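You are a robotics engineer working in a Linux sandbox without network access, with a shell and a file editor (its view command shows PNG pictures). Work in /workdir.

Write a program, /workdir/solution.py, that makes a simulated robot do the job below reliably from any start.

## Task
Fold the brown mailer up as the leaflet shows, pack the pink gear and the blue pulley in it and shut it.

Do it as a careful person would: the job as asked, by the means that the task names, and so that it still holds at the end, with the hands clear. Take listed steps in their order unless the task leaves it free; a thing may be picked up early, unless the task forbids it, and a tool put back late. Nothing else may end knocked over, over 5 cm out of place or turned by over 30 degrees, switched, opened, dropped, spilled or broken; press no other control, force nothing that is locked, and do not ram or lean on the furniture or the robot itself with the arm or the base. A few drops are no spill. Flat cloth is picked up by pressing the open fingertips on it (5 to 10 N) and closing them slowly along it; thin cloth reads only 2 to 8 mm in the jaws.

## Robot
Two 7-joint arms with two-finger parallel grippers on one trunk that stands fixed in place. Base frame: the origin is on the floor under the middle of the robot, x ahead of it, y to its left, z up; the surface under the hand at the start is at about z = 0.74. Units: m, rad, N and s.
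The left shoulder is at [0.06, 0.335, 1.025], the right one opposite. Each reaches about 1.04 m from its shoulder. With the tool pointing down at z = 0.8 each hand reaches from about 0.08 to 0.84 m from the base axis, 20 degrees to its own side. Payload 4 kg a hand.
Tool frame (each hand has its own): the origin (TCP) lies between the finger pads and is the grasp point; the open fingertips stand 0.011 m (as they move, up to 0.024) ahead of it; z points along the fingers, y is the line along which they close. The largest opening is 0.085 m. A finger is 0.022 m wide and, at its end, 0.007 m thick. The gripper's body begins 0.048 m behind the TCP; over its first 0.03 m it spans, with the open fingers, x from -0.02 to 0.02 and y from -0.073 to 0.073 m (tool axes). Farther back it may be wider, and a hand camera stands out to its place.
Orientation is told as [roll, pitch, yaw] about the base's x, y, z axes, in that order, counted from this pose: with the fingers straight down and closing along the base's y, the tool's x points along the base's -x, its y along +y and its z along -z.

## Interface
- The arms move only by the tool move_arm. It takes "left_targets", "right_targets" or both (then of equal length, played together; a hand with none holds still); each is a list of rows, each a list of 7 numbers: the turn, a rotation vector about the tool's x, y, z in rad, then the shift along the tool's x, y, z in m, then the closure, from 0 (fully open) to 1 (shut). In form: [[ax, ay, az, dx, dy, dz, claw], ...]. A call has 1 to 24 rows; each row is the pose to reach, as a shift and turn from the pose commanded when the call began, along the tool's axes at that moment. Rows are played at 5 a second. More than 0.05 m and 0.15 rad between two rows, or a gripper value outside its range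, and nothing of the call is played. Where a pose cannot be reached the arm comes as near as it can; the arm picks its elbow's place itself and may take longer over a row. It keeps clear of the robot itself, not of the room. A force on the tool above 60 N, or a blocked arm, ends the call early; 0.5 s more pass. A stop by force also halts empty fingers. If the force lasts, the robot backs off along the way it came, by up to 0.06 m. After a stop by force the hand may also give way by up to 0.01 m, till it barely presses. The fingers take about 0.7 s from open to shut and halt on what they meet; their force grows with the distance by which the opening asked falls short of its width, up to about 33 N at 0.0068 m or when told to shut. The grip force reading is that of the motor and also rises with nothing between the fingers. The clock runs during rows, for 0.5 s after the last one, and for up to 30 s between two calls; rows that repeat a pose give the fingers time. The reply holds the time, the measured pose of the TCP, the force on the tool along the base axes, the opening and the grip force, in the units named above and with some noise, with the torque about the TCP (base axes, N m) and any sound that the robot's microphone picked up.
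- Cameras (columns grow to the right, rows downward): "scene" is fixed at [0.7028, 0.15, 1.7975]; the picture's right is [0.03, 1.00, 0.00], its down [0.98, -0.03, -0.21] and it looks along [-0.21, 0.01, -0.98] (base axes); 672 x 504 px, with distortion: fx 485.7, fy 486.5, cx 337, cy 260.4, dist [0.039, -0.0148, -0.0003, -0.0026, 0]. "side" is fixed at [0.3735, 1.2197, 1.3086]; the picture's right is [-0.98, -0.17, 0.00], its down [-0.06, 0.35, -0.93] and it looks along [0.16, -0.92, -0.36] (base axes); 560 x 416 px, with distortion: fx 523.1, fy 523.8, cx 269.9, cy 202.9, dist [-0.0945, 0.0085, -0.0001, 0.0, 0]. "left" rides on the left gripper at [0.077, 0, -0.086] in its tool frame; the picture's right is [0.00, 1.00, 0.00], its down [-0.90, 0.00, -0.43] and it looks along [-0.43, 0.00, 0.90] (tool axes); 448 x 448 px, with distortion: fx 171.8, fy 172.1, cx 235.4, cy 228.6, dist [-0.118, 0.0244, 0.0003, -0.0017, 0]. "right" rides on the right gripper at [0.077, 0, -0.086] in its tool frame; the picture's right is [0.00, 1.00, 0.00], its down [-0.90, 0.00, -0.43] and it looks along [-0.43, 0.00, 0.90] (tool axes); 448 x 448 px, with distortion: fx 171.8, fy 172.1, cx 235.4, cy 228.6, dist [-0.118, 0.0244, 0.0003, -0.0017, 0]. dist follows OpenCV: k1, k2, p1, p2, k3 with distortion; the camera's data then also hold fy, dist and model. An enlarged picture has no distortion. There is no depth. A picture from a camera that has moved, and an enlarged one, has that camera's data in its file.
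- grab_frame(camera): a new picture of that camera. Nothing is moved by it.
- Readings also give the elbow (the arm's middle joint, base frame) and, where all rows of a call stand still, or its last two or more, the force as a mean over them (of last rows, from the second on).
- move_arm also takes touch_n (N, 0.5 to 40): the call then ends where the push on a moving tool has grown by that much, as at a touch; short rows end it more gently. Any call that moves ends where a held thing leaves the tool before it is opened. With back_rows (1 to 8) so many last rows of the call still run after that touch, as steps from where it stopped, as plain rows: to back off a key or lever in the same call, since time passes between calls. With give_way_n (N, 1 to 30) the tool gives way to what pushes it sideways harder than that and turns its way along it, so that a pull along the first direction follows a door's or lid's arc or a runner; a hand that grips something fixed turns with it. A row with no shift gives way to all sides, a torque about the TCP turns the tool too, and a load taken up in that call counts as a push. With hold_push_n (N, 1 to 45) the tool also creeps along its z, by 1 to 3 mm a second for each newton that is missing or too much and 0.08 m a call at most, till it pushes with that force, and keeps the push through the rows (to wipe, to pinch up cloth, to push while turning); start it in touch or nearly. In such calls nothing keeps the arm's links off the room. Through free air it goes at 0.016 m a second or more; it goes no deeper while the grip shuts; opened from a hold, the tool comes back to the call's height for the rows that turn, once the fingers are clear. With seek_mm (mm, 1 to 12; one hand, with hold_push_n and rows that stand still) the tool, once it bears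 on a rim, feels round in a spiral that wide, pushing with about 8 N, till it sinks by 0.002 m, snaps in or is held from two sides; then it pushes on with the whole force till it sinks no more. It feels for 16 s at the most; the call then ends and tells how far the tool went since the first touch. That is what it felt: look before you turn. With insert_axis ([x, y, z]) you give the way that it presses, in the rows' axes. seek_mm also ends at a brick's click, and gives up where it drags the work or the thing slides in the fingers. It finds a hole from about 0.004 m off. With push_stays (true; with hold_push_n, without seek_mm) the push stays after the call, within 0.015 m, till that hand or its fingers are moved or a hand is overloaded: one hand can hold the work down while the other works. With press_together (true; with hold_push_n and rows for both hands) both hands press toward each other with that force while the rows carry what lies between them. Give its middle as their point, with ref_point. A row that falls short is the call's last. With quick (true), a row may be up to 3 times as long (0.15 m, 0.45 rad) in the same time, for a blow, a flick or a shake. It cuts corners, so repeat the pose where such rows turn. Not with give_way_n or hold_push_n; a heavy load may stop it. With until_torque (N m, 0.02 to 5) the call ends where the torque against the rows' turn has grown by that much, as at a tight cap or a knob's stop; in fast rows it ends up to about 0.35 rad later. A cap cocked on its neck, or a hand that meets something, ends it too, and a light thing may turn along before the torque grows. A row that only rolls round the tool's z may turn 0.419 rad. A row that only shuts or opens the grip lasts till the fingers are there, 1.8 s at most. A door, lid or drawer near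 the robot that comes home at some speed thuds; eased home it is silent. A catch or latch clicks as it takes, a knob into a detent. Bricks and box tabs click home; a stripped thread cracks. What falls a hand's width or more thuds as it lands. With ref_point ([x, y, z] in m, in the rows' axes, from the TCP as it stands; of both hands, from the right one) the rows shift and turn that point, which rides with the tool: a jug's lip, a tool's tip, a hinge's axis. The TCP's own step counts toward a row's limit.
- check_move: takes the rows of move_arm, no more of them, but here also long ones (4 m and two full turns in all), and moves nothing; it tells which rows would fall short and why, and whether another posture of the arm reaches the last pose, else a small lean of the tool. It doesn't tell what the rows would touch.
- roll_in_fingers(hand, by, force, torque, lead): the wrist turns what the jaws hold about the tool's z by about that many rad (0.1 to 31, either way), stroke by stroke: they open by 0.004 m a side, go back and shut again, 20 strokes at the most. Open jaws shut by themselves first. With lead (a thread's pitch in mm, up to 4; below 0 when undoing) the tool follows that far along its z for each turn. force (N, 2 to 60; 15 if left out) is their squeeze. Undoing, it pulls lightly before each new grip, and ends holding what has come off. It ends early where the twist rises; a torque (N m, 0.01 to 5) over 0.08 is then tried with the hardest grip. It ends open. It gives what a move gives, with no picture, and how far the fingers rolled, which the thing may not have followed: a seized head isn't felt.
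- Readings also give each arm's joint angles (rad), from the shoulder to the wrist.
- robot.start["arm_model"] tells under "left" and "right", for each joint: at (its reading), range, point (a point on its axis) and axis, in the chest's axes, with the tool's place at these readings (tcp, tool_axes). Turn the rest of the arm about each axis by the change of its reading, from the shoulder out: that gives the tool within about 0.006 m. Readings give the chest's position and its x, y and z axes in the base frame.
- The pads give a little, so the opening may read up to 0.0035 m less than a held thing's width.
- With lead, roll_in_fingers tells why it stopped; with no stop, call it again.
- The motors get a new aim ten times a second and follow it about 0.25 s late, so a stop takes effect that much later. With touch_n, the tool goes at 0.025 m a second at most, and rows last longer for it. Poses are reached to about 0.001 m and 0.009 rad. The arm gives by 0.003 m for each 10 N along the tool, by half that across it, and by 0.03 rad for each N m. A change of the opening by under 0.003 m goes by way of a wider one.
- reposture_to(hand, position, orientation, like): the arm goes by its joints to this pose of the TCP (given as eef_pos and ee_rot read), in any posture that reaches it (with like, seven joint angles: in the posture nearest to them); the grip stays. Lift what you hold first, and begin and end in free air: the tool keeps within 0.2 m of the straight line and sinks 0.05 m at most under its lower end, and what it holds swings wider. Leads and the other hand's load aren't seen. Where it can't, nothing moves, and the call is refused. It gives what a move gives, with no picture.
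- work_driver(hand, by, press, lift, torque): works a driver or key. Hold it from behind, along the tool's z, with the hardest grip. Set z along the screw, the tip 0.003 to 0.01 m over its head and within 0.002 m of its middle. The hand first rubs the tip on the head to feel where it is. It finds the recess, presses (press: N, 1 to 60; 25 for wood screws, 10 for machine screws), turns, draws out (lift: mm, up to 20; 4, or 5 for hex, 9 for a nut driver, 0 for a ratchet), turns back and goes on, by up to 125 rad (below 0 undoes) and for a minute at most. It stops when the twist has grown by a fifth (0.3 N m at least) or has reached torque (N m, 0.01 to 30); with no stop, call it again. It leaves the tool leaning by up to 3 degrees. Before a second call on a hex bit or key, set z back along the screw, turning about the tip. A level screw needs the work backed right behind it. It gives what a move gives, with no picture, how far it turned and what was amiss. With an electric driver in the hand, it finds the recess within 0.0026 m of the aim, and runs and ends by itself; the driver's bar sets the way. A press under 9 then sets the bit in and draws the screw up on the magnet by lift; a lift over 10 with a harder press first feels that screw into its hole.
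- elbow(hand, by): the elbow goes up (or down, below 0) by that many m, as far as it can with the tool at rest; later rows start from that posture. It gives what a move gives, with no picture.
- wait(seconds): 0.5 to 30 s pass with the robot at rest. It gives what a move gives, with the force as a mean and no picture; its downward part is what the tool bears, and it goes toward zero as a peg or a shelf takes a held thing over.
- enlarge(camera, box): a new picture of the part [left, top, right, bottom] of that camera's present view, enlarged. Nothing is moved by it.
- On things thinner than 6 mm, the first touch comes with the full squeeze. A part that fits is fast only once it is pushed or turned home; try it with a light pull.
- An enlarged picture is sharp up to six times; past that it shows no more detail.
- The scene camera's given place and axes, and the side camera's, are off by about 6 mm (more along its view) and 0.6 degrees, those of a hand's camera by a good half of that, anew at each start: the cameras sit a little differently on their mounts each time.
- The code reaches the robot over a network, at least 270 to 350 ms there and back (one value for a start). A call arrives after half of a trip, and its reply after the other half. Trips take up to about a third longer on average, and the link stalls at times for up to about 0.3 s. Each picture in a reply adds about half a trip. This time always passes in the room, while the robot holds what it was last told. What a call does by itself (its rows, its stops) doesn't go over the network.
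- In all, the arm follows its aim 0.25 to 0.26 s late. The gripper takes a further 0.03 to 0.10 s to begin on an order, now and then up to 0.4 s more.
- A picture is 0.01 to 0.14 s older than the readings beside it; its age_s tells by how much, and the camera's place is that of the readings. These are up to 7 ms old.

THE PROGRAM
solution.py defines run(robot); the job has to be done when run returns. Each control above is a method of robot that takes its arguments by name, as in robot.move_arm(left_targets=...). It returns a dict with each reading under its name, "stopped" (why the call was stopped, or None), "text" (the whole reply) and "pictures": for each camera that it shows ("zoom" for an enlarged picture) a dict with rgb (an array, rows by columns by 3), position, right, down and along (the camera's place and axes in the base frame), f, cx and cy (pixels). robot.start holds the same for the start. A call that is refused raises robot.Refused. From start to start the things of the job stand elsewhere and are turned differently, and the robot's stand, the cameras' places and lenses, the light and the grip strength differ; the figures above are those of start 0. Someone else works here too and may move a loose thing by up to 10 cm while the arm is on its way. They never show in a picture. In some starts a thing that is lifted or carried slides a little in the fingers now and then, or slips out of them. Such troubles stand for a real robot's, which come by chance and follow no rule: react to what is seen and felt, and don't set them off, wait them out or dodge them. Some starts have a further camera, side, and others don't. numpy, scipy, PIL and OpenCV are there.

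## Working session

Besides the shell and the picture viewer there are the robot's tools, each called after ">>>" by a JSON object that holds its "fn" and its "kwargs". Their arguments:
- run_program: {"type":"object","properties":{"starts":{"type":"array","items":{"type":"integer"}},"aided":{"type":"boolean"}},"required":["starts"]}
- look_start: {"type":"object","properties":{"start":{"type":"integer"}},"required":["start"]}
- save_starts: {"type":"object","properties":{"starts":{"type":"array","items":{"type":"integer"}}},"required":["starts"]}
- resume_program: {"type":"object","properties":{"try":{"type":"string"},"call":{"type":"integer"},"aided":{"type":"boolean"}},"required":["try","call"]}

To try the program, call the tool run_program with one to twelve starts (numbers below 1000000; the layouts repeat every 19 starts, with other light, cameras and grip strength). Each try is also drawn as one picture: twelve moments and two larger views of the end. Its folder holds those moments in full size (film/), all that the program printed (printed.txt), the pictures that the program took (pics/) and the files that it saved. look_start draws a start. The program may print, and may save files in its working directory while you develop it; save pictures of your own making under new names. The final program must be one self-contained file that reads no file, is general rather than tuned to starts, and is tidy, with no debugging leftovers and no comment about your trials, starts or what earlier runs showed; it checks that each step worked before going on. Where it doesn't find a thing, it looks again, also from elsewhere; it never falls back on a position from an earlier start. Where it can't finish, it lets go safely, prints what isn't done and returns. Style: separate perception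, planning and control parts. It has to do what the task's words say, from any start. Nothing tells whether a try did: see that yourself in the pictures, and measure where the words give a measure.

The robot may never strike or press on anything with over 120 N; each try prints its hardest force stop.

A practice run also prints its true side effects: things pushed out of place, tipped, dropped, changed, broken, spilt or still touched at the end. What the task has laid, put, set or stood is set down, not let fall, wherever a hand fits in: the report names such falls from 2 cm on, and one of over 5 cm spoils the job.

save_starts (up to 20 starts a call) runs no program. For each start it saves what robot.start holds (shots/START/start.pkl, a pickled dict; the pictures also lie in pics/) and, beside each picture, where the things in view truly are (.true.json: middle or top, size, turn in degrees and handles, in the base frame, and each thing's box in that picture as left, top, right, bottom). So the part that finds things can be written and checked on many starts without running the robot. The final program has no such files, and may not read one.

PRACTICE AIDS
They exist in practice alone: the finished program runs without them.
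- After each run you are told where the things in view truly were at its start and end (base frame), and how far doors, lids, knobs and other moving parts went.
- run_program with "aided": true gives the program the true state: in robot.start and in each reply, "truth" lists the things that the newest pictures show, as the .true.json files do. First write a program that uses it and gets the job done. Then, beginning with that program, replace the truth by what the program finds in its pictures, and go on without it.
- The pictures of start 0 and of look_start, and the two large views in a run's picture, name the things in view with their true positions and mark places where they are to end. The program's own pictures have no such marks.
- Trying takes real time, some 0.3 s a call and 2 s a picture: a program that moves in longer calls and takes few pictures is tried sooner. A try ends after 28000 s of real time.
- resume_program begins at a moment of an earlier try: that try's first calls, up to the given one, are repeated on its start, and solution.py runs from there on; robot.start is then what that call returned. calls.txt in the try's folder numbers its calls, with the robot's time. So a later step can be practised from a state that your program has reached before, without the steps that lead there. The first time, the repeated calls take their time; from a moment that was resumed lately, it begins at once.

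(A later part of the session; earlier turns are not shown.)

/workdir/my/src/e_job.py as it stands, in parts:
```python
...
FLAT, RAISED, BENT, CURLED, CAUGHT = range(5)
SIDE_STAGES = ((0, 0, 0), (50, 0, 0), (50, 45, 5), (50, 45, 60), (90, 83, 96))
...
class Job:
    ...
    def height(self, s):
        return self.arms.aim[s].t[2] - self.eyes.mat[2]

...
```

```bash
cd /workdir/my && sed -n 1,360p src/e_job.py
```

```text
# ======================================================================================
# The job
# ======================================================================================

PARTS = {'pink gear': LEFT, 'blue pulley': RIGHT}        # with their places in the mailer
SURE = .5                                                # share of the outline that has to agree
BACK_HELD = 86                                           # keeps the lid's wings off a rising side
FLAT, RAISED, BENT, CURLED, CAUGHT = range(5)
SIDE_STAGES = ((0, 0, 0), (50, 0, 0), (50, 45, 5), (50, 45, 60), (90, 83, 96))


def side_folds(s, stage):
    return dict(zip((('outer', s), ('top', s), ('inner', s)), SIDE_STAGES[stage]))


def require(condition, complaint):
    if not condition:
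        raise Setback(complaint)


class Job:
    """The steps of the job. Each may be run again after a setback, once the hands have let go."""

    def __init__(self, robot):
        self.arms = Arms(robot)
        self.eyes = Eyes(robot, self.arms)
        self.pose, self.folds = None, {}                 # of the mailer
        self.places = {}                                 # of the parts
        self.prier = RIGHT                               # the hand that pries the front wall up
        self.grips = {}                                  # hand -> what it holds

    # ---- moving, in the mailer's frame

    def go(self, s, *way, **pace):
        self.go_both({s: way}, **pace)

    def go_both(self, ways, **pace):
        self.arms.move({s: [self.pose * hand for hand in way] for s, way in ways.items()}, **pace)

    def hand(self, s):
        return self.pose.inv() * self.arms.aim[s]

    def force(self, s):
        return self.pose.R.T @ self.arms.force(s)

    def pinch(self, s, hand, reach, what):
        """Bring the open fingers round a panel from `reach` away, and shut them on it."""
        self.go(s, hand.backed(reach))
        self.go(s, hand, step=13)
        require(np.linalg.norm(self.force(s)) < 12, f'the fingers struck the {what}')
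        self.grips[s] = what
        self.go(s, hand.opened(0), hand.opened(0))
        require(self.holds(s), f'the fingers missed the {what}')

    def pinch_tipped(self, s, hand, reach, what, level):
        """Pinch a panel that the other hand has lifted; after a miss, that hand sinks toward `level`."""
        try:
            self.pinch(s, hand, reach, what)
        except Setback:
            self.release(s, hand.w, reach + 30)
            start = self.arms.aim[-s]
            for share in (.25, .5, .75, 1):
                if self.force(-s)[2] < 4:
                    self.arms.move({-s: [wrist_blend(-s, start, self.pose * level, share)]})
            raise

    def holds(self, s):
        return self.arms.opening(s) > .8

    def check_grips(self):
        for s, what in self.grips.items():
            require(self.holds(s), f'the {what} slipped out of the fingers')

    def unclasp(self, s, w):
        """Open the fingers. Where they then lean on the mailer, and so might drag it, they give way."""
        hand = self.hand(s).opened(w)
        self.go(s, hand, hand)
        self.grips.pop(s, None)
        if np.linalg.norm(self.force(s)) > 4:
            self.arms.move({s: [self.arms.leaning_on(s, self.arms.aim[s], -self.arms.force(s))]})

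    def release(self, s, w=32, reach=80):
        self.unclasp(s, w)
        self.go(s, self.hand(s).backed(reach), step=20)

    def carry_mailer(self, s, goal):
        """Slide the mailer, which this hand holds, to a new pose."""
        grip = self.hand(s)
        self.arms.move({s: [goal * grip]}, 15, 4)
        self.pose = goal
        self.check_grips()

    def let_go(self, s):
        if self.grips.get(s) in PARTS:
            self.set_down(s, self.eyes.mat[2])
        elif s in self.grips:
            self.release(s, 70 if abs(self.hand(s).R[2, 1]) < .5 else 32, 110)
        elif self.height(s) < 230:
            self.arms.move({s: [self.arms.aim[s].backed(60)]}, 15)

    def height(self, s):
        return self.arms.aim[s].t[2] - self.eyes.mat[2]

    def stand_by(self, *sides, aside=330):
        self.arms.move({s: [self.arms.aim[s].moved(EZ * max(240 - self.height(s), 0)),
                            standing_by(s, self.eyes.mat, aside)] for s in sides})

    # ---- looking

    def locate(self, views):
        """Fit the mailer to the views. Gives how far it is from where it was thought to be."""
        fit = fit_mailer(views, self.pose, self.folds)
        if fit[2] < SURE + .2:
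            guess = search_mailer(views, self.pose, self.folds, 150, range(-40, 41, 5))
            fit = max(fit, fit_mailer(views, guess, self.folds), key=lambda fit: fit[2])
        pose, folds, agreement, _ = fit
        require(agreement > SURE, 'the mailer does not look as expected')
        shift = np.linalg.norm(pose.t - self.pose.t) + 2 * abs(wrap(pose.yaw - self.pose.yaw))
        self.pose, self.folds = pose, folds
        return shift

    def look(self):
        return self.locate(self.eyes.views())

    def which(self, choices, lead=0):
        """Look which of these states of some creases is so, and take it over."""
        views = self.eyes.views()
        for _ in range(2):
            choice = likeliest(views, self.pose, [{**self.folds, **folds} for folds in choices], lead)
            self.folds.update(choices[choice])
            if self.locate(views) < 6:
                break
        return choice

    def gauge(self, name, angles):
        self.which([{name: angle} for angle in angles])
        return self.folds[name]

    def hover(self, ways):
        """Bring the hands near the mailer, and follow it if it has been moved meanwhile."""
        for moves in range(4):
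            self.go_both(ways)
            if self.look() < 12:
                return moves
        raise Setback('the mailer does not stay in place')

    def seek(self, name):
        """Where a part stands on the table: looked for from where the hands are, then from elsewhere."""
        mat = self.eyes.mat
        for lookout in (None, (0, 0), (-70, 160), (170, 160), (-70, -60), (170, -60)):
            if lookout:
                self.stand_by(*SIDES)
                self.arms.move({s: [standing_by(s, mat).moved(vec(lookout[0], s * lookout[1], 0))] for s in SIDES})
            near = self.places.get(name, mat)
            for view in sorted(self.eyes.views(), key=lambda view: np.linalg.norm(view.mount.t - near)):
                place = find_part(view, name, mat[2], near, 600 if lookout or name not in self.places else 150)
                if place is not None:
                    self.places[name] = place
                    return place
        raise Setback(f'the {name} is not to be seen')

    def survey(self):
        for s in SIDES:
            self.arms.reposture(s, standing_by(s, self.eyes.mat))
        for shift in ((0, 0, 0), (-120, 0, 60), (120, 0, 100)):
            self.arms.move({s: [standing_by(s, self.eyes.mat).moved(vec(*shift))] for s in SIDES})
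            views = self.eyes.views()
            self.eyes.take_bearings(views)
            guess = search_mailer(views, lying(*self.eyes.mat, 0), {}, 350, range(0, 360, 5))
            if self.calibrate(views, guess):
                return
        raise Setback('the blank is not to be seen')

    def calibrate(self, views, guess):
        """Fit the cameras' mounts along with the flat blank."""
        pose, _, agreement, errors = fit_mailer(views, guess, {}, calibrate=True)
        if agreement > SURE:
            self.pose = lying(*pose.t[:2], self.eyes.mat[2], pose.yaw)
            self.eyes.errors.update(errors)
        return agreement > SURE

    # ---- the parts

    def reach_over(self, s, grip):
        """Bring a hand to just above a grip on the table, by a way that clears the mailer's lid."""
        hand, above = self.arms.aim[s], grip.moved(EZ * 65)
        high = 175 if self.folds and np.linalg.norm((above.t - hand.t)[:2]) > 25 else 0
        self.arms.move({s: [hand.moved(EZ * max(65 + high - self.height(s), 0)), above.moved(EZ * high), above]})

    def pick_up(self, name):
        """Gives the hand that then holds the part, just above the table."""
        mat, place = self.eyes.mat, self.seek(name)
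        s = LEFT if place[1] > (mat if not self.folds else self.pose.t)[1] else RIGHT
        for _ in range(4):
            camera = best_camera_side(s, place, self.pose(rim_points(self.folds)[0]), mat)
            self.reach_over(s, part_grip(place, camera, PART_SPAN))
            before, place = place, self.seek(name)
            if np.linalg.norm(place - before) < 15:
                break
        else:
            raise Setback(f'the {name} does not stay in place')
        grip = part_grip(place, camera, PART_SPAN)
        if self.height(s) > 100:
            self.reach_over(s, grip)
        self.arms.move({s: [grip.moved(EZ * 30), grip]}, 12)
        require(self.arms.force(s)[2] < 8, f'the fingers landed on the {name}')
        self.grips[s] = name
        self.arms.move({s: [grip.opened(PART_HOLD)] * 4 + [grip.opened(PART_HOLD).moved(EZ * 12)]}, 8)
        self.check_part(s)
        return s

    def check_part(self, s):
        if self.arms.opening(s) < PART_HOLD + 3:
            raise Setback(f'the {self.grips.pop(s)} is not between the fingers')

    def set_down(self, s, z, w=PART_SPAN):
        """Lower the part that this hand holds onto a surface at height z, and leave it there."""
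        hand = self.arms.aim[s]
        hand = hand.moved(EZ * (z + 4 - hand.t[2]))
        for above in (18, 9, 0):
            if self.arms.force(s)[2] < 4 and self.arms.aim[s].t[2] > hand.t[2] + above:
                self.arms.move({s: [hand.moved(EZ * above)]}, 12)
        hand = self.arms.aim[s]
        self.arms.move({s: [hand.opened(w)] * 3 + [hand.opened(w).moved(EZ * 70)]}, 20)
        self.places[self.grips.pop(s)] = hand.t - 4 * EZ

    def park(self, name):
        """Take a part round the blank to the far corner of the mat."""
        s = self.pick_up(name)
        hand, goal = self.arms.aim[s], parking_place(s, self.eyes.mat)
        self.arms.move({s: [hand.moved((goal - hand.t) * (1, 1, 0))]}, 25)
        self.check_part(s)
        self.set_down(s, goal[2])
        self.stand_by(s)

    def pack(self, name):
        slot = PARTS[name]
        self.stand_by(*SIDES)
        if self.is_packed(name):
            return
        s = self.pick_up(name)
        grip = packed_grip(slot, PART_HOLD)
        self.go(s, *past_the_wing(s, self.hand(s)), step=25)
        self.check_part(s)
        self.look()
        self.go(s, grip.moved(vec(s * 150 - grip.t[0], -15 - grip.t[1], 85)), grip.moved(EZ * 85), step=25)
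        self.check_part(s)
        self.go(s, grip.moved(EZ * 12), step=14)
        require(np.linalg.norm(self.force(s)) < 10, f'the {name} struck the mailer')
        self.go(s, grip.moved(EZ), grip.moved(EY * 29 + EZ), step=5)
        free = grip.moved(EY * 29).opened(57)
        self.go(s, free, free, free, free.moved(EZ * 30), step=10)
        self.grips.pop(s)
        self.go(s, free.moved(EZ * 110 - EY * 15), surveying(s))
        require(self.is_packed(name), f'the {name} is not seen in the mailer')

    def is_packed(self, name):
        views = self.eyes.views()
        self.locate(views)
        return any(lies_in(view, name, self.pose) for view in views)

    # ---- the blank

    def lay_ready(self):
        """Clear the way, then slide and turn the blank till a hand can get at its front wall."""
        self.look()
        self.prier, goal = prying_pose(self.pose, self.eyes.mat)
        for name in PARTS:
            if in_the_way(self.seek(name), self.pose, goal, self.eyes.mat):
                self.park(name)

        def fingers(pose, spots, z=0):
            return {s: pressing(s, pose(spot) + z * EZ, 20) for s, spot in spots.items()}

        for _ in range(9):
            slide = goal(BLANK_MIDDLE) - self.pose(BLANK_MIDDLE)
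            if abs(wrap(goal.yaw - self.pose.yaw)) < 8 and np.linalg.norm(slide) < 30:
                return
            spots, way = next_stroke(self.pose, goal)
            self.arms.move({s: [hand] for s, hand in fingers(self.pose, spots, 70).items()})
            if self.look() > 12:
                continue
            touch = fingers(self.pose, spots)
            self.arms.move({s: [hand.moved(EZ * 15)] for s, hand in touch.items()})
            self.arms.bear(touch, 8 * EZ)
            sunk = {s: self.arms.aim[s].t - touch[s].t for s in SIDES}
            self.arms.move({s: [fingers(pose, spots)[s].moved(sunk[s]) for pose in way] for s in SIDES}, 14)
            self.arms.move({s: [fingers(way[-1], spots, z)[s] for z in (5, 70)] for s in SIDES}, 25)
            self.pose = way[len(way) * 3 // 4]
            self.look()
        raise Setback('the blank does not follow the fingers')

    def lift_front_wall(self):
        """One hand holds the floor down while the other pries the front wall up and pushes it over."""
        s = self.prier

        def holder(z):
            return self.pose.inv() * pressing(-s, self.pose((s * 27, 16, z)), 25, 262)

        above = {s: [prying(s, -135, 110)], -s: [holder(90)]}
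        if self.folds:
            self.go_both(above)
            self.gauge('front', (0, 10, 20, 35, 50, 70, 88))
        else:
            views = self.eyes.views()
            if not self.hover(above):
                self.calibrate(views + self.eyes.views(), self.pose)
        angle = self.folds.setdefault('front', 0)
        if angle > 45:
            return
        self.go_both({s: [prying(s, -122, 40), prying(s, -122, 8)], -s: [holder(15)]})
        self.arms.bear({-s: self.pose * holder(CARD)}, self.pose.R @ (0, 4, 28))
        floor = self.feel_mat(s)
        if angle < 5:
            self.pry(s, floor, 0, 30, 14)
            require(self.force(s)[1] < -3, 'the front wall slipped off the finger')
            self.go(s, prying(s, -120, 28), prying(s, -120, 6), step=10)
            angle = 8
        self.pry(s, floor, angle, max(42, angle + 10), 10)
        self.go(s, prying(s, -75, 36, 20), *[on_front(s, a) for a in range(70, 121, 10)], step=6)
        self.arms.wait(1)
        self.go(s, *[on_front(s, a) for a in (100, 80)], on_front(s, 62, 10), step=12)
        self.go_both({s: [on_front(s, 62, 10).backed(90)], -s: [holder(8), holder(90)]}, step=20)
        require(self.gauge('front', (0, 20, 35, 50, 65, 80)) > 45, 'the front wall does not stay up')

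    def feel_mat(self, s):
        """The height at which the prying finger grazes the mat."""
        for z in (-2, -4.5, -7):
            self.go(s, prying(s, -120, z), step=3)
            if self.force(s)[2] > 3:
                return self.pose.inv()(self.arms.measured(s).t)[2]
        raise Setback('the finger does not reach the mat')

    def pry(self, s, floor, start, end, force):
        """Press the finger against the front wall's edge and lift that by friction."""
        y, depth = front_edge(start, 0)
        self.go(s, prying(s, -120, floor - .3), step=4)
        press = .61 * force
        for _ in range(4):
            self.go(s, prying(s, y + press, floor - .3), step=3)
            lack = force + self.force(s)[1]
            if abs(lack) < 2:
                break
            press += .55 * lack
        else:
            raise Setback('the finger does not find the front wall')
        tilt = .7 * (start > 0)
        self.go(s, *[prying(s, *front_edge(a, press), (a - start) * tilt, depth).moved(EZ * (floor - .3))
                     for a in np.linspace(start, end, 10)[1:]])

    def stand_front_wall(self, s):
        """Bend the front wall so far over that it springs back to upright, and keep hold of it."""
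        self.stand_by(-s, aside=540)
        slant = front_slant(s, self.pose, self.folds['front'])
        self.hover({s: [front_grip(s, self.folds['front'], slant, 36).backed(75)]})
        angle = self.folds['front']
        self.pinch(s, front_grip(s, angle, slant, 36), 60, 'front wall')
        if angle < 77:
            self.go(s, *[front_grip(s, a, slant).moved(-EZ) for a in np.linspace(angle, 157, 10)], spin=5)
            self.folds.update({('front ear', k): -15 for k in SIDES})
```

```bash
cd /workdir/my && sed -n 361,700p src/e_job.py
```

```text
            self.arms.wait(3)
            angle = 157
        self.go(s, *[front_grip(s, a, slant).moved(-EZ) for a in np.linspace(angle, 88, 6)], spin=6)
        self.folds['front'] = 88
        self.check_grips()

    def back_wall_angle(self):
        self.go_both({s: [surveying(s)] for s in SIDES})
        return self.gauge('back', (0, 15, 30, 45, 60, 75, 88))

    def lift_back_wall(self, s, start):
        """Tip the mailer by its front wall, so that hand s can take the back wall and turn it up."""
        self.stand_front_wall(-s)
        grip, angle = self.hand(-s), turn_for_back(s, self.pose)
        self.arms.move({-s: [turned(self.pose, a) * grip for a in np.linspace(0, angle, 12)[1:]]}, 15, 5)
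        self.pose = turned(self.pose, angle)
        self.go(s, surveying(s))
        self.look()
        grip = self.hand(-s)

        def tipped(roll):
            return rolled(s, roll, 130) * crease('front', -roll / 3) * grip

        rolls = (13, 10, 7, 4, 2, 0)
        beside = beside_back(s, start)
        self.go_both({-s: [tipped(r) for r in (6, 12, 16)], s: [beside.backed(110).moved(EZ * 40)]}, spin=6)
        self.pinch_tipped(s, beside, 65, 'back wall', grip)
        self.folds['back'] = start
        self.go_both({-s: [tipped(r) for r in rolls],
                      s: [rolled(s, r, 130) * back_grip(s, max(start, (16 - r) * 4)) for r in rolls]}, spin=4)
        self.go(s, back_grip(s, 75), back_grip(s, 85), spin=5)
        self.release(-s, reach=60)
        self.go(-s, surveying(-s))

    def stand_walls(self):
        """Stand the front wall up and then the back wall, which stays held."""
        s = self.prier
        angle = self.back_wall_angle() if 'back' in self.folds else 0
        if angle > 45:
            self.take_back_wall(s, angle)
        else:
            self.lift_back_wall(s, angle)
        if angle < 70:
            self.go(s, *[back_grip(s, a) for a in (100, 110, 120, 130)], spin=4)
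            self.arms.wait(3)
            self.go(s, *[back_grip(s, a) for a in (118, 102, BACK_HELD)], spin=5)
        self.folds['back'] = BACK_HELD
        self.check_grips()
        self.look()

    def take_back_wall(self, s, angle):
        self.go(s, back_grip(s, angle, 36).backed(110).moved(EZ * 30))
        self.pinch(s, back_grip(s, angle, 36), 90, 'back wall')
        self.go(s, back_grip(s, BACK_HELD), spin=3)
        self.folds['back'] = BACK_HELD

    # ---- the sides

    def steady_back_wall(self, s):
        if s not in self.grips:
            self.take_back_wall(s, self.back_wall_angle())

    def steady_side_wall(self, s):
        if s not in self.grips:
            self.hover({s: [side_grip(s, 34, 110)]})
            self.pinch(s, side_grip(s, 34), 60, 'side wall')
            self.go(s, self.hand(s).moved(-1.5 * EZ))
        if -s in self.grips:
            self.release(-s, 36, 90)

    def fold_side(self, s):
        """Ears in, wall up, wall rolled over the ears; the other hand holds the mailer."""
        (self.steady_back_wall if s != self.prier else self.steady_side_wall)(-s)
        self.go(s, surveying(s))
        self.carry_mailer(-s, working_pose(self.eyes.mat))
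        self.go(s, surveying(s))
        stage = self.side_stage(s)
        if stage < RAISED:
            self.fold_ear(s, 'front', 145)
            self.fold_ear(s, 'back', 150)
            self.go(s, surveying(s).moved(EY * 95))
            ears = [{('front ear', s): a, ('back ear', s): b} for a in (80, 0) for b in (80, 0)]
            require(self.which(ears, lead=150) == 0, 'an ear does not stay folded')
            self.raise_side(s)
        if stage < BENT:
            self.bend_top(s)
        if stage < CAUGHT:
            self.straighten_front(s)
            self.roll_in(s)

    def side_stage(self, s):
        return self.which([side_folds(s, stage) for stage in range(CAUGHT + 1)])

    def fold_ear(self, s, wall, top):
        def finger(angle, gap=0):
            lift = np.interp(angle, (60, 100), (0, 6))   # keeps the ear's corner off the floor
            return on_ear(s, wall, self.folds[wall] - lift, angle, gap)

        near = finger(min(self.folds.get((wall + ' ear', s), 0), 0), 12)
        self.go(s, near.backed(75), near)
        self.go(s, *map(finger, range(0, 106, 15)), step=10)
        self.go(s, finger(125), finger(top), step=4)
        self.arms.wait(3)
        resistance = np.linalg.norm(self.force(s))
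        away = finger(105).moved(EX * s * 25)
        self.go(s, finger(125), finger(105), away, away.backed(70), step=15)
        self.folds[wall + ' ear', s] = 80
        require(resistance < 9, 'an ear has jammed')

    def raise_side(self, s):
        edge = 130 if s != self.prier else 90
        grip = self.hand(-s)

        def tipped(share):
            return rolled(s, share * 3450 / (215 + edge), edge)

        beside = tipped(1) * inner_grip(s, 0, 10, 44)
        self.go_both({-s: [tipped(1.17) * grip], s: [beside.backed(90)]})
        self.pinch_tipped(s, beside, 90, 'side wall', grip)
        self.go_both({-s: [tipped(.5) * grip, grip],
                      s: [tipped(.5) * inner_grip(s, 10, 10), inner_grip(s, 22, 8)]}, spin=4)
        self.go(s, *[inner_grip(s, a, 4 * (a < 80)) for a in (32, 42, 52, 62, 72, 82, 91)], spin=5)
        self.folds.update(side_folds(s, RAISED))
        self.arms.wait(3)
        self.check_grips()
        self.go(s, *[inner_grip(s, a) for a in (80, 66, 52)])
        self.release(s, 30)
        self.look()

    def bend_top(self, s):
        """Give the top of the side wall a set, so that it turns over there and not lower down."""
        angle = self.folds['outer', s] - 2
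        self.go(s, on_inner(s, angle, 0, 22, 70).backed(70), on_inner(s, angle, 0, 16, 70))
        self.go(s, *[on_inner(s, a, 0, 0, lean) for a, lean in ((60, 66), (75, 60), (90, 55))], step=12)
        self.go(s, *[on_inner(s, 90, bend) for bend in (15, 30, 45, 60, 75, 88)], step=8)
        self.arms.wait(3)
        away = on_inner(s, 55, 55, 6)
        self.go(s, on_inner(s, 90, 60), on_inner(s, 75, 55), away, away.moved(EX * s * 70), step=15)
        self.folds.update(side_folds(s, BENT))
        self.go(s, beside_wall(s, 215, 50, 62, 72))
        self.look()

    def straighten_front(self, s):
        """A wall that leans out lifts its ear, and the side can't close over that."""
        for _ in range(2):
            if self.folds['front'] > 84.5:
                return
            near = before_front(s, self.folds['front'], 12)
            self.go(s, near.backed(130), near)
            self.go(s, before_front(s, 88), before_front(s, 95), step=4)
            self.arms.wait(2)
            self.go(s, near, step=10)
            self.go(s, near.backed(150), beside_wall(s, 215, 50, 62, 72))
            self.folds['front'] = 85
            self.look()

    def roll_in(self, s):
        """Squeeze the inner wall down against the outer one till its tabs click into the floor."""
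        self.go(s, beside_wall(s, 215, 50, 62, 72), beside_wall(s, 170, 20, 62, 72))
        self.go(s, beside_wall(s, 128, 24, 62, 72), beside_wall(s, 105, 30, 60, 72), step=10)
        self.go(s, over_ridge(s, 150, 44), over_ridge(s, 180, 42), over_ridge(s, 210, 41), step=6, spin=4)
        self.go(s, beside_wall(s, 91, 26, 0, 36), beside_wall(s, 91, 14, 0, 33), step=3, spin=4)
        for _ in range(3):
            self.go(s, *[beside_wall(s, 91, 14, 0, w) for w in (28, 24, 20, 16, 12, 8) for _ in range(2)])
            if self.arms.opening(s) < 11.5:
                break
        self.go(s, beside_wall(s, 89.5, 14, 0, 7.5), beside_wall(s, 89.5, 7, 0, 7.5), step=2)
        self.go(s, beside_wall(s, 95, 15, 0, 20), step=3)
        self.go(s, beside_wall(s, 95, 85, 0, 20), on_ridge(s, 20), on_ridge(s, 20), step=25)
        self.arms.bear({s: self.pose * on_ridge(s)}, 8 * EZ)
        self.go(s, on_ridge(s, 60), surveying(s))
        require(self.side_stage(s) == CAUGHT, 'the side wall has not caught')

    def pack_part(self, name):
        for s in list(self.grips):
            self.release(s, 30, 100)
        self.pack(name)

    # ---- the lid

    def fold_wing(self, s):
        self.go(s, on_wing(s, 0, 14).backed(80))
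        self.go(s, on_wing(s, 0, 14), step=20)
        self.go(s, *[on_wing(s, a) for a in range(0, 136, 15)], step=10)
        self.go(s, on_wing(s, 150), on_wing(s, 165), step=5)
        self.arms.wait(3)
        self.go(s, on_wing(s, 140), on_wing(s, 115), on_wing(s, 95, 5), on_wing(s, 95, 5).backed(50), step=15)
        self.folds['wing', s] = 87

    def clamp_wings(self, *sides):
        """Pinch folded wings flat against the lid, wherever the back wall's lean has put that."""
        lid = self.folds['lid']
        lean = EY * (0 if self.grips else 135 * cos(self.folds['back']))

        def hands(*angles, gap=0):
            return {s: [over_wing(s, lid, a, gap).moved(lean * min((172 - a) / 50, 1)) for a in angles] for s in sides}

        near = hands(85, gap=10)
        require(all(reaches(s, self.pose * hand) for s, (hand,) in near.items()), 'the lid is out of reach')
        self.go_both({s: [hand.backed(60)] for s, (hand,) in near.items()})
        self.go_both(near, step=15)
        self.grips.update({s: 'wing' for s in sides})
        self.go_both(hands(*range(92, 173, 10)), step=5)
        self.go_both({s: [self.hand(s).opened(0)] * 2 for s in sides})
        self.folds.update({('wing', s): 172 for s in sides})
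        require(all(3.5 < self.arms.opening(s) < 12 for s in sides), 'the fingers missed the wing')

    def release_wing(self, s):
        self.release(s, 50, 100)
        self.folds['wing', s] = 90

    def fold_wings(self, s):
        """Fold both wings in. Gives the hand that is left holding the lid, with its wing pinched against it."""
        folded = [k for k in SIDES if self.folds.get(('wing', k), 0) > 60]
        if len(folded) == 2:
            self.clamp_wings(s, -s)
            self.release_wing(s)                         # the free mailer has shifted; take it anew while it is held
            self.look()
            self.clamp_wings(s)
            self.release_wing(-s)
            return s
        s = folded[0] if folded else s
        require(self.folds.setdefault('lid', 0) < 15, 'a wing has stayed outside')
        self.hover({-s: [surveying(-s), lid_grip(-s, 70).backed(110)], s: [surveying(s)]})
        self.pinch(-s, lid_grip(-s, 70), 100, 'lid')
        self.fold_wing(s)
        self.check_grips()
        self.clamp_wings(s)
        self.release(-s, 36, 90)
        self.fold_wing(-s)
        return s

    def lead_tuck_in(self, s):
        """Bend the tuck flap over and lower the lid till it is behind the front wall. A finger keeps it there."""
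        lid, place = self.folds['lid'], working_pose(self.eyes.mat)
        self.go(-s, surveying(-s).moved(vec(-s * 80, 60, 90)))
        self.carry_mailer(s, lying(place.t[0], s * 60, place.t[2], SQUARE))
        self.go(-s, on_tuck(-s, lid, 0, 20).backed(70))
        require(self.wing_angle(-s) > 70, 'a wing does not stay folded')
        grip = lid_frame(lid).inv() * self.hand(s)
        self.go(-s, on_tuck(-s, lid, 0, 20))
        self.go(-s, *[on_tuck(-s, lid, a) for a in range(0, 121, 15)], step=8)
        self.arms.wait(2)
        angles = [a for a in (10, 20, 30, 40, 50, 55, 60, 63, 67) if a > lid]
        self.go_both({-s: [on_tuck(-s, a, 120) for a in angles], s: [lid_frame(a) * grip for a in angles]},
                     step=8, spin=4)
        self.folds.update({'lid': 67, 'tuck': 100, ('wing', s): 90})
        away = on_tuck(-s, 67, 100, 12)
        self.go(-s, on_tuck(-s, 67, 105, 3), away, away.moved(EZ * 55), on_lid(-s, 67, 20), step=12)
        self.go(-s, on_lid(-s, 67), step=6)
        self.unclasp(s, 14)
        hand = self.hand(s)
        self.go(s, hand.moved(vec(s * 42, 4, 3)), step=20)
        self.go(s, hand.moved(vec(s * 82, 4, 45)), surveying(s))
        self.look()

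    def lid_angle(self):
        """Look how the lid stands while no hand is on it."""
        self.go_both({s: [surveying(s)] for s in SIDES})
        self.which([{'lid': 90, 'tuck': 90},
                    *[{'lid': lid, 'tuck': tuck} for lid in (0, 20, 40, 55, 70) for tuck in (0, 70)]])
        return self.folds['lid']

    def wing_angle(self, s):
        return self.gauge(('wing', s), (87, 55, 30, 0))

    def shut_lid(self):
        s = RIGHT if self.eyes.mat[1] > 0 else LEFT      # the hand that leads the lid
        lid = 0
        if 'lid' in self.folds:
            self.folds.update({('wing', k): min(self.folds.get(('wing', k), 0), 90) for k in SIDES})
            lid = self.lid_angle()
            if lid < 58:
                for k in SIDES:
                    self.wing_angle(k)
        if lid < 58:
            s = self.fold_wings(s)
            self.lead_tuck_in(s)
        else:
            self.go(-s, on_lid(-s, lid, 30))
        self.go(-s, *[on_lid(-s, a) for a in (75, 82, 88, 92, 96)], step=4)
        self.arms.wait(3)
        height = self.pose.inv()(self.arms.measured(-s).t)[2]
        self.go(-s, on_lid(-s, 90, 60), step=10)
        require(height < on_lid(-s, 90).t[2], 'the lid does not go right down')
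        require(self.lid_angle() > 80, 'the lid does not stay shut')

    def steps(self):
        return [('find the blank', self.survey),
                ('lay the blank ready', self.lay_ready),
                ('lift the front wall', self.lift_front_wall),
                ('stand the front and back walls up', self.stand_walls),
                ('fold the first side', lambda: self.fold_side(-self.prier)),
                ('fold the second side', lambda: self.fold_side(self.prier)),
                *[(f'pack the {name}', lambda name=name: self.pack_part(name)) for name in PARTS],
                ('shut the lid', self.shut_lid)]

    def attempt(self, what, step, tries=4):
        for _ in range(tries):
            try:
                step()
                return True
            except Setback as setback:
                print(f'Setback while trying to {what}: {setback}.')
                self.withdraw()
        return False

    def withdraw(self):
        """Let go and take the hands away. A hand that is hindered tries again once the other has left."""
        hindered = list(SIDES)
        for back_out, in_line in ((True, True), (False, False), (True, False)):
            for s in list(hindered):
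                try:
                    if back_out or s in self.grips:
                        self.let_go(s)
                    if in_line or self.height(s) < 130:
                        self.stand_by(s)
                    self.arms.reposture(s, standing_by(s, self.eyes.mat))
                    hindered.remove(s)
                except Setback as setback:
                    print(f'Setback while letting go: {setback}.')


def run(robot):
    job = Job(robot)
    steps = job.steps()
    while steps and job.attempt(*steps[0]):
        steps.pop(0)
    job.withdraw()
    print('Not done: ' + ', '.join(what for what, _ in steps) + '.' if steps else 'The mailer is packed and shut.')
```

```bash
cd /workdir/my && rm -rf /tmp/src_080 && cp -r src /tmp/src_080 && python3 - <<'E'
p='src/e_job.py'; s=open(p).read()
s=s.replace("for back_out, in_line in","for back_out, by_rows in").replace("if in_line or self.height(s)","if by_rows or self.height(s)")
s=s.replace("""SIDE_STAGES = ((0, 0, 0), (50, 0, 0), (50, 45, 5), (50, 45, 60), (90, 83, 96))
""","""SIDE_STAGES = {FLAT: (0, 0, 0), RAISED: (50, 0, 0), BENT: (50, 45, 5), CURLED: (50, 45, 60), CAUGHT: (90, 83, 96)}
""")
s=s.replace("for stage in range(CAUGHT + 1)])","for stage in SIDE_STAGES])")
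open(p,'w').write(s)
E
python3 build.py final && cd /workdir && wc solution.py && awk 'length>120{print FILENAME": "FNR": "length}' solution.py; python3 -m pyflakes solution.py 2>&1 | head; python3 - <<'E'
import re,ast
s=open('/workdir/solution.py').read()
t=ast.parse(s)
names=set()
for n in ast.walk(t):
    if isinstance(n,(ast.FunctionDef,ast.ClassDef)): names.add(n.name)
for n in t.body:
    if isinstance(n,ast.Assign):
        for x in ast.walk(n.targets[0]):
            if isinstance(x,ast.Name): names.add(x.id)
for n in sorted(names):
    if len(re.findall(r'\b'+n+r'\b',s))<2: print('unused',n)
print(re.findall(r'open\(|truth|pickle|import .*',s))
E
cat my/sm.sh; cat my/ends.py; ls runs | tail -5
```

```text
 1635  9165 73707 solution.py
python3.13: No module named pyflakes
unused __call__
unused __mul__
['import re', 'import cv2', 'import numpy as np', 'import least_squares', 'import Rotation']
#!/bin/bash
# sm.sh run : summary
for d in $(ls -d /workdir/runs/$1_* | sort -t t -k4 -n); do echo "# $(basename $d) $(grep -m1 '^== 2' $d/log.txt | sed 's/.*first=/p=/') $(grep -c 'heard: click' $d/log.txt) clicks $(tail -1 $d/log.txt | cut -c1-60)"; awk '/^== [0-9]/{st=$2} /!!|note/&&!/heard: click/{print "   " st " @" last " " $0} /^[0-9]/{last=$1}' $d/log.txt | cut -c1-190 | head -${2:-7}; done
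import sys,glob
from PIL import Image, ImageDraw
ds=sorted(glob.glob(f'/workdir/runs/{sys.argv[1]}_*'))
W,H=320,200
out=Image.new('RGB',(W*4,H*((len(ds)+3)//4)))
for i,d in enumerate(ds):
    im=Image.open(sorted(glob.glob(d+'/film/*'))[-1]).convert('RGB').resize((W,H),Image.LANCZOS)
    ImageDraw.Draw(im).text((4,4),d.split('_')[-1],fill=(255,255,0))
    out.paste(im,(W*(i%4),H*(i//4)))
out.save('/workdir/my/ends.png')
080_start811900
080_start815695
080_start863535
080_start925096
080_start927449
```

>>> {"fn": "run_program", "kwargs": {"starts": [68374,199114,144775,466750,587876,310838,477925,680865,130759,718449,314263,20125]}}

```text
start 68374: the program ran to its end; ended at 714 s after 378 calls; force stops 0; side effects: none; picture: runs/081_start68374/film.png
truly, at the start (base frame, m): brown mailer middle [0.428, -0.155, 0.741], turned -84.0 degrees; pink gear middle [0.59, 0.189, 0.748], turned 163.0 degrees; brown mailer inside top [0.432, -0.154, 0.743], turned -84.0 degrees; blue pulley middle [0.572, -0.362, 0.748], turned 98.0 degrees; brown mailer right inner wall middle [0.446, -0.34, 0.741], turned to -0.0 degrees (shut 90.0, open 0.0); brown mailer right wall top middle [0.443, -0.307, 0.741], turned to -0.0 degrees (shut 90.0, open 0.0); brown mailer right outer wall middle [0.439, -0.273, 0.741], turned to -0.0 degrees (shut 90.0, open 0.0); refill coil middle [0.53, -0.505, 0.761], turned -90.0 degrees; brown mailer right back ear middle [0.518, -0.254, 0.741], turned to 0.0 degrees (shut 90.0, open 0.0); humidity meter middle [0.38, -0.49, 0.748], turned -90.0 degrees; brown mailer right front ear middle [0.358, -0.27, 0.741], turned to -0.0 degrees (shut 90.0, open 0.0); brown mailer left inner wall middle [0.41, 0.03,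 0.741], turned to -0.0 degrees (shut 90.0, open 0.0); brown mailer right lid wing middle [0.599, -0.238, 0.741], turned to 0.0 degrees (shut 90.0, open 0.0); brown mailer left wall top middle [0.413, -0.003, 0.741], turned to -0.0 degrees (shut 90.0, open 0.0); brown mailer left outer wall middle [0.416, -0.036, 0.741], turned to -0.0 degrees (shut 90.0, open 0.0); brown mailer left front ear middle [0.337, -0.056, 0.741], turned to -0.0 degrees (shut 90.0, open 0.0)
truly, at the end (base frame, m): brown mailer middle [0.468, -0.062, 0.741], turned -89.0 degrees; pink gear middle [0.481, -0.02, 0.751], turned 134.0 degrees; brown mailer inside top [0.472, -0.062, 0.743], turned -89.0 degrees; blue pulley middle [0.478, -0.092, 0.751], turned 96.0 degrees; heat sink middle [0.42, 0.285, 0.746], turned -85.0 degrees; cooling fan middle [0.345, 0.315, 0.75], turned -100.0 degrees; heat sink middle [0.42, 0.345, 0.746], turned -98.0 degrees; heat sink middle [0.48, 0.285, 0.746], turned -93.0 degrees; heat sink middle [0.48, 0.345, 0.746], turned -76.0 degrees; humidity meter middle [0.38, -0.49, 0.748], turned -90.0 degrees; wireless module middle [0.545, 0.345, 0.746], turned -83.0 degrees; refill coil middle [0.53, -0.505, 0.761], turned -90.0 degrees; brown mailer right wall top middle [0.47, -0.148, 0.803], turned to 86.6 degrees (shut 90.0, open 0.0); desiccant pod middle [0.37, -0.58, 0.768], turned -90.0 degrees; brown mailer right front ear middle [0.437, -0.148, 0.773], turned to 89.4 degrees (shut 90.0, open 0.0); brown mailer right outer wall middle [0.47, -0.151, 0.772], turned to 89.5 degrees (shut 90.0, open 0.0)
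truly, parts that move: brown mailer right inner wall turns from 90 (shut) to 0 (open) degrees: -0 at the start, -0.4 to 109 on the way, 92.7 at the end; brown mailer right wall top turns from 90 (shut) to 0 (open) degrees: -0 at the start, -0.2 to 97.9 on the way, 86.6 at the end; brown mailer right outer wall turns from 90 (shut) to 0 (open) degrees: -0 at the start, -3.5 to 90.3 on the way, 89.5 at the end; brown mailer right back ear turns from 90 (shut) to 0 (open) degrees: 0 at the start, -0.8 to 149.6 on the way, 89.5 at the end; brown mailer right front ear turns from 90 (shut) to 0 (open) degrees: -0 at the start, -34.3 to 145 on the way, 89.4 at the end; brown mailer left inner wall turns from 90 (shut) to 0 (open) degrees: -0 at the start, -0 to 109.8 on the way, 95.1 at the end; brown mailer right lid wing turns from 90 (shut) to 0 (open) degrees: 0 at the start, -0.8 to 156.3 on the way, 90 at the end; brown mailer left wall top turns from 90 (shut) to 0 (open) degrees: -0 at the start, -0.1 to 97.7 on the way, 84.2 at the end
The mailer is packed and shut.

start 199114: the program ran to its end; ended at 614 s after 338 calls; force stops 0; side effects: none; picture: runs/081_start199114/film.png
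truly, at the start (base frame, m): brown mailer middle [0.437, -0.031, 0.741], turned -76.0 degrees; pink gear middle [0.351, 0.246, 0.748], turned 98.0 degrees; brown mailer inside top [0.441, -0.03, 0.743], turned -76.0 degrees; blue pulley middle [0.681, -0.244, 0.748], turned -113.0 degrees; brown mailer left back ear middle [0.489, 0.093, 0.741], turned to 0.0 degrees (shut 90.0, open 0.0); brown mailer left lid wing middle [0.57, 0.104, 0.741], turned to 0.0 degrees (shut 90.0, open 0.0); brown mailer left inner wall middle [0.392, 0.149, 0.741], turned to -0.0 degrees (shut 90.0, open 0.0); brown mailer left wall top middle [0.4, 0.117, 0.741], turned to -0.0 degrees (shut 90.0, open 0.0); heat sink middle [0.48, 0.335, 0.746], turned -93.0 degrees; brown mailer left outer wall middle [0.408, 0.084, 0.741], turned to -0.0 degrees (shut 90.0, open 0.0); heat sink middle [0.42, 0.335, 0.746], turned -85.0 degrees; brown mailer right inner wall middle [0.482, -0.212, 0.741], turned to -0.0 degrees (shut 90.0, open 0.0); brown mailer right wall top middle [0.474, -0.18, 0.741], turned to -0.0 degrees (shut 90.0, open 0.0); wireless module middle [0.545, 0.395, 0.746], turned -83.0 degrees; heat sink middle [0.48, 0.395, 0.746], turned -76.0 degrees; brown mailer lid middle [0.594, 0.008, 0.741], turned to -0.0 degrees (shut 90.0, open 0.0)
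truly, at the end (base frame, m): brown mailer middle [0.467, -0.062, 0.741], turned -88.0 degrees; pink gear middle [0.484, -0.021, 0.751], turned 48.0 degrees; brown mailer inside top [0.471, -0.062, 0.743], turned -88.0 degrees; blue pulley middle [0.48, -0.091, 0.751], turned -113.0 degrees; heat sink middle [0.42, 0.335, 0.746], turned -85.0 degrees; cooling fan middle [0.345, 0.365, 0.75], turned -100.0 degrees; humidity meter middle [0.38, -0.44, 0.748], turned -90.0 degrees; heat sink middle [0.48, 0.335, 0.746], turned -93.0 degrees; heat sink middle [0.42, 0.395, 0.746], turned -98.0 degrees; heat sink middle [0.48, 0.395, 0.746], turned -76.0 degrees; refill coil middle [0.53, -0.455, 0.761], turned -90.0 degrees; brown mailer right wall top middle [0.469, -0.148, 0.803], turned to 85.3 degrees (shut 90.0, open 0.0); desiccant pod middle [0.37, -0.53, 0.768], turned -90.0 degrees; wireless module middle [0.545, 0.395, 0.746], turned -83.0 degrees; brown mailer right front ear middle [0.437, -0.148, 0.773], turned to 89.4 degrees (shut 90.0, open 0.0); brown mailer right outer wall middle [0.469, -0.151, 0.772], turned to 89.6 degrees (shut 90.0, open 0.0)
truly, parts that move: brown mailer left back ear turns from 90 (shut) to 0 (open) degrees: 0 at the start, -0.1 to 150.6 on the way, 89.5 at the end; brown mailer left lid wing turns from 90 (shut) to 0 (open) degrees: 0 at the start, 0 to 172 on the way, 102.6 at the end; brown mailer left inner wall turns from 90 (shut) to 0 (open) degrees: -0 at the start, -0.9 to 109.3 on the way, 93.7 at the end; brown mailer left wall top turns from 90 (shut) to 0 (open) degrees: -0 at the start, -0.1 to 98.5 on the way, 85.6 at the end; brown mailer left outer wall turns from 90 (shut) to 0 (open) degrees: -0 at the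 start, -4.3 to 90.5 on the way, 89.6 at the end; brown mailer right inner wall turns from 90 (shut) to 0 (open) degrees: -0 at the start, -0.2 to 109.3 on the way, 94 at the end; brown mailer right wall top turns from 90 (shut) to 0 (open) degrees: -0 at the start, -0 to 97.3 on the way, 85.3 at the end; brown mailer lid turns from 90 (shut) to 0 (open) degrees: -0 at the start, -0 to 91.4 on the way, 91.4 at the end
The mailer is packed and shut.

start 144775: the program ran to its end; ended at 663 s after 363 calls; force stops 0; side effects: none; picture: runs/081_start144775/film.png
truly, at the start (base frame, m): brown mailer middle [0.477, 0.011, 0.741], turned -78.0 degrees; pink gear middle [0.544, 0.24, 0.748], turned 53.0 degrees; brown mailer inside top [0.481, 0.012, 0.743], turned -78.0 degrees; blue pulley middle [0.465, -0.327, 0.748], turned 107.0 degrees; brown mailer right inner wall middle [0.516, -0.171, 0.741], turned to -0.0 degrees (shut 90.0, open 0.0); brown mailer left inner wall middle [0.438, 0.193, 0.741], turned to -0.0 degrees (shut 90.0, open 0.0); brown mailer left wall top middle [0.445, 0.161, 0.741], turned to -0.0 degrees (shut 90.0, open 0.0); brown mailer right wall top middle [0.509, -0.138, 0.741], turned to -0.0 degrees (shut 90.0, open 0.0); brown mailer left outer wall middle [0.452, 0.127, 0.741], turned to -0.0 degrees (shut 90.0, open 0.0); brown mailer left front ear middle [0.376, 0.099, 0.741], turned to -0.0 degrees (shut 90.0, open 0.0); humidity meter middle [0.43, -0.44, 0.748], turned -90.0 degrees; brown mailer right front ear middle [0.421, -0.111, 0.741], turned to -0.0 degrees (shut 90.0, open 0.0); brown mailer right outer wall middle [0.502, -0.105, 0.741], turned to -0.0 degrees (shut 90.0, open 0.0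); brown mailer left back ear middle [0.534, 0.133, 0.741], turned to 0.0 degrees (shut 90.0, open 0.0); heat sink middle [0.47, 0.335, 0.746], turned -85.0 degrees; refill coil middle [0.58, -0.455, 0.761], turned -90.0 degrees
truly, at the end (base frame, m): brown mailer middle [0.469, -0.066, 0.741], turned -88.0 degrees; pink gear middle [0.486, -0.024, 0.751], turned 62.0 degrees; brown mailer inside top [0.473, -0.066, 0.743], turned -88.0 degrees; blue pulley middle [0.484, -0.095, 0.751], turned 169.0 degrees; cooling fan middle [0.395, 0.365, 0.75], turned -100.0 degrees; heat sink middle [0.47, 0.335, 0.746], turned -85.0 degrees; humidity meter middle [0.43, -0.44, 0.748], turned -90.0 degrees; heat sink middle [0.47, 0.395, 0.746], turned -98.0 degrees; brown mailer right wall top middle [0.472, -0.152, 0.802], turned to 90.8 degrees (shut 90.0, open 0.0); heat sink middle [0.53, 0.335, 0.746], turned -93.0 degrees; desiccant pod middle [0.42, -0.53, 0.768], turned -90.0 degrees; heat sink middle [0.53, 0.395, 0.746], turned -76.0 degrees; brown mailer right front ear middle [0.44, -0.153, 0.773], turned to 89.4 degrees (shut 90.0, open 0.0); brown mailer right outer wall middle [0.472, -0.155, 0.772], turned to 89.5 degrees (shut 90.0, open 0.0); brown mailer right lid wing middle [0.473, -0.143, 0.778], turned to 90.9 degrees (shut 90.0, open 0.0); brown mailer right inner wall middle [0.472, -0.148, 0.773], turned to 88.5 degrees (shut 90.0, open 0.0)
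truly, parts that move: brown mailer right inner wall turns from 90 (shut) to 0 (open) degrees: -0 at the start, -1.2 to 108.8 on the way, 88.5 at the end; brown mailer left inner wall turns from 90 (shut) to 0 (open) degrees: -0 at the start, -0 to 108.8 on the way, 93.9 at the end; brown mailer left wall top turns from 90 (shut) to 0 (open) degrees: -0 at the start, -0.2 to 97.8 on the way, 85.4 at the end; brown mailer right wall top turns from 90 (shut) to 0 (open) degrees: -0 at the start, -0.1 to 98.4 on the way, 90.8 at the end; brown mailer left outer wall turns from 90 (shut) to 0 (open) degrees: -0 at the start, -0.8 to 90.3 on the way, 89.6 at the end; brown mailer left front ear turns from 90 (shut) to 0 (open) degrees: -0 at the start, -34.4 to 137.5 on the way, 89.4 at the end; brown mailer right front ear turns from 90 (shut) to 0 (open) degrees: -0 at the start, -34.4 to 145.6 on the way, 89.4 at the end; brown mailer right outer wall turns from 90 (shut) to 0 (open) degrees: -0 at the start, -3.8 to 90.4 on the way, 89.5 at the end
The mailer is packed and shut.

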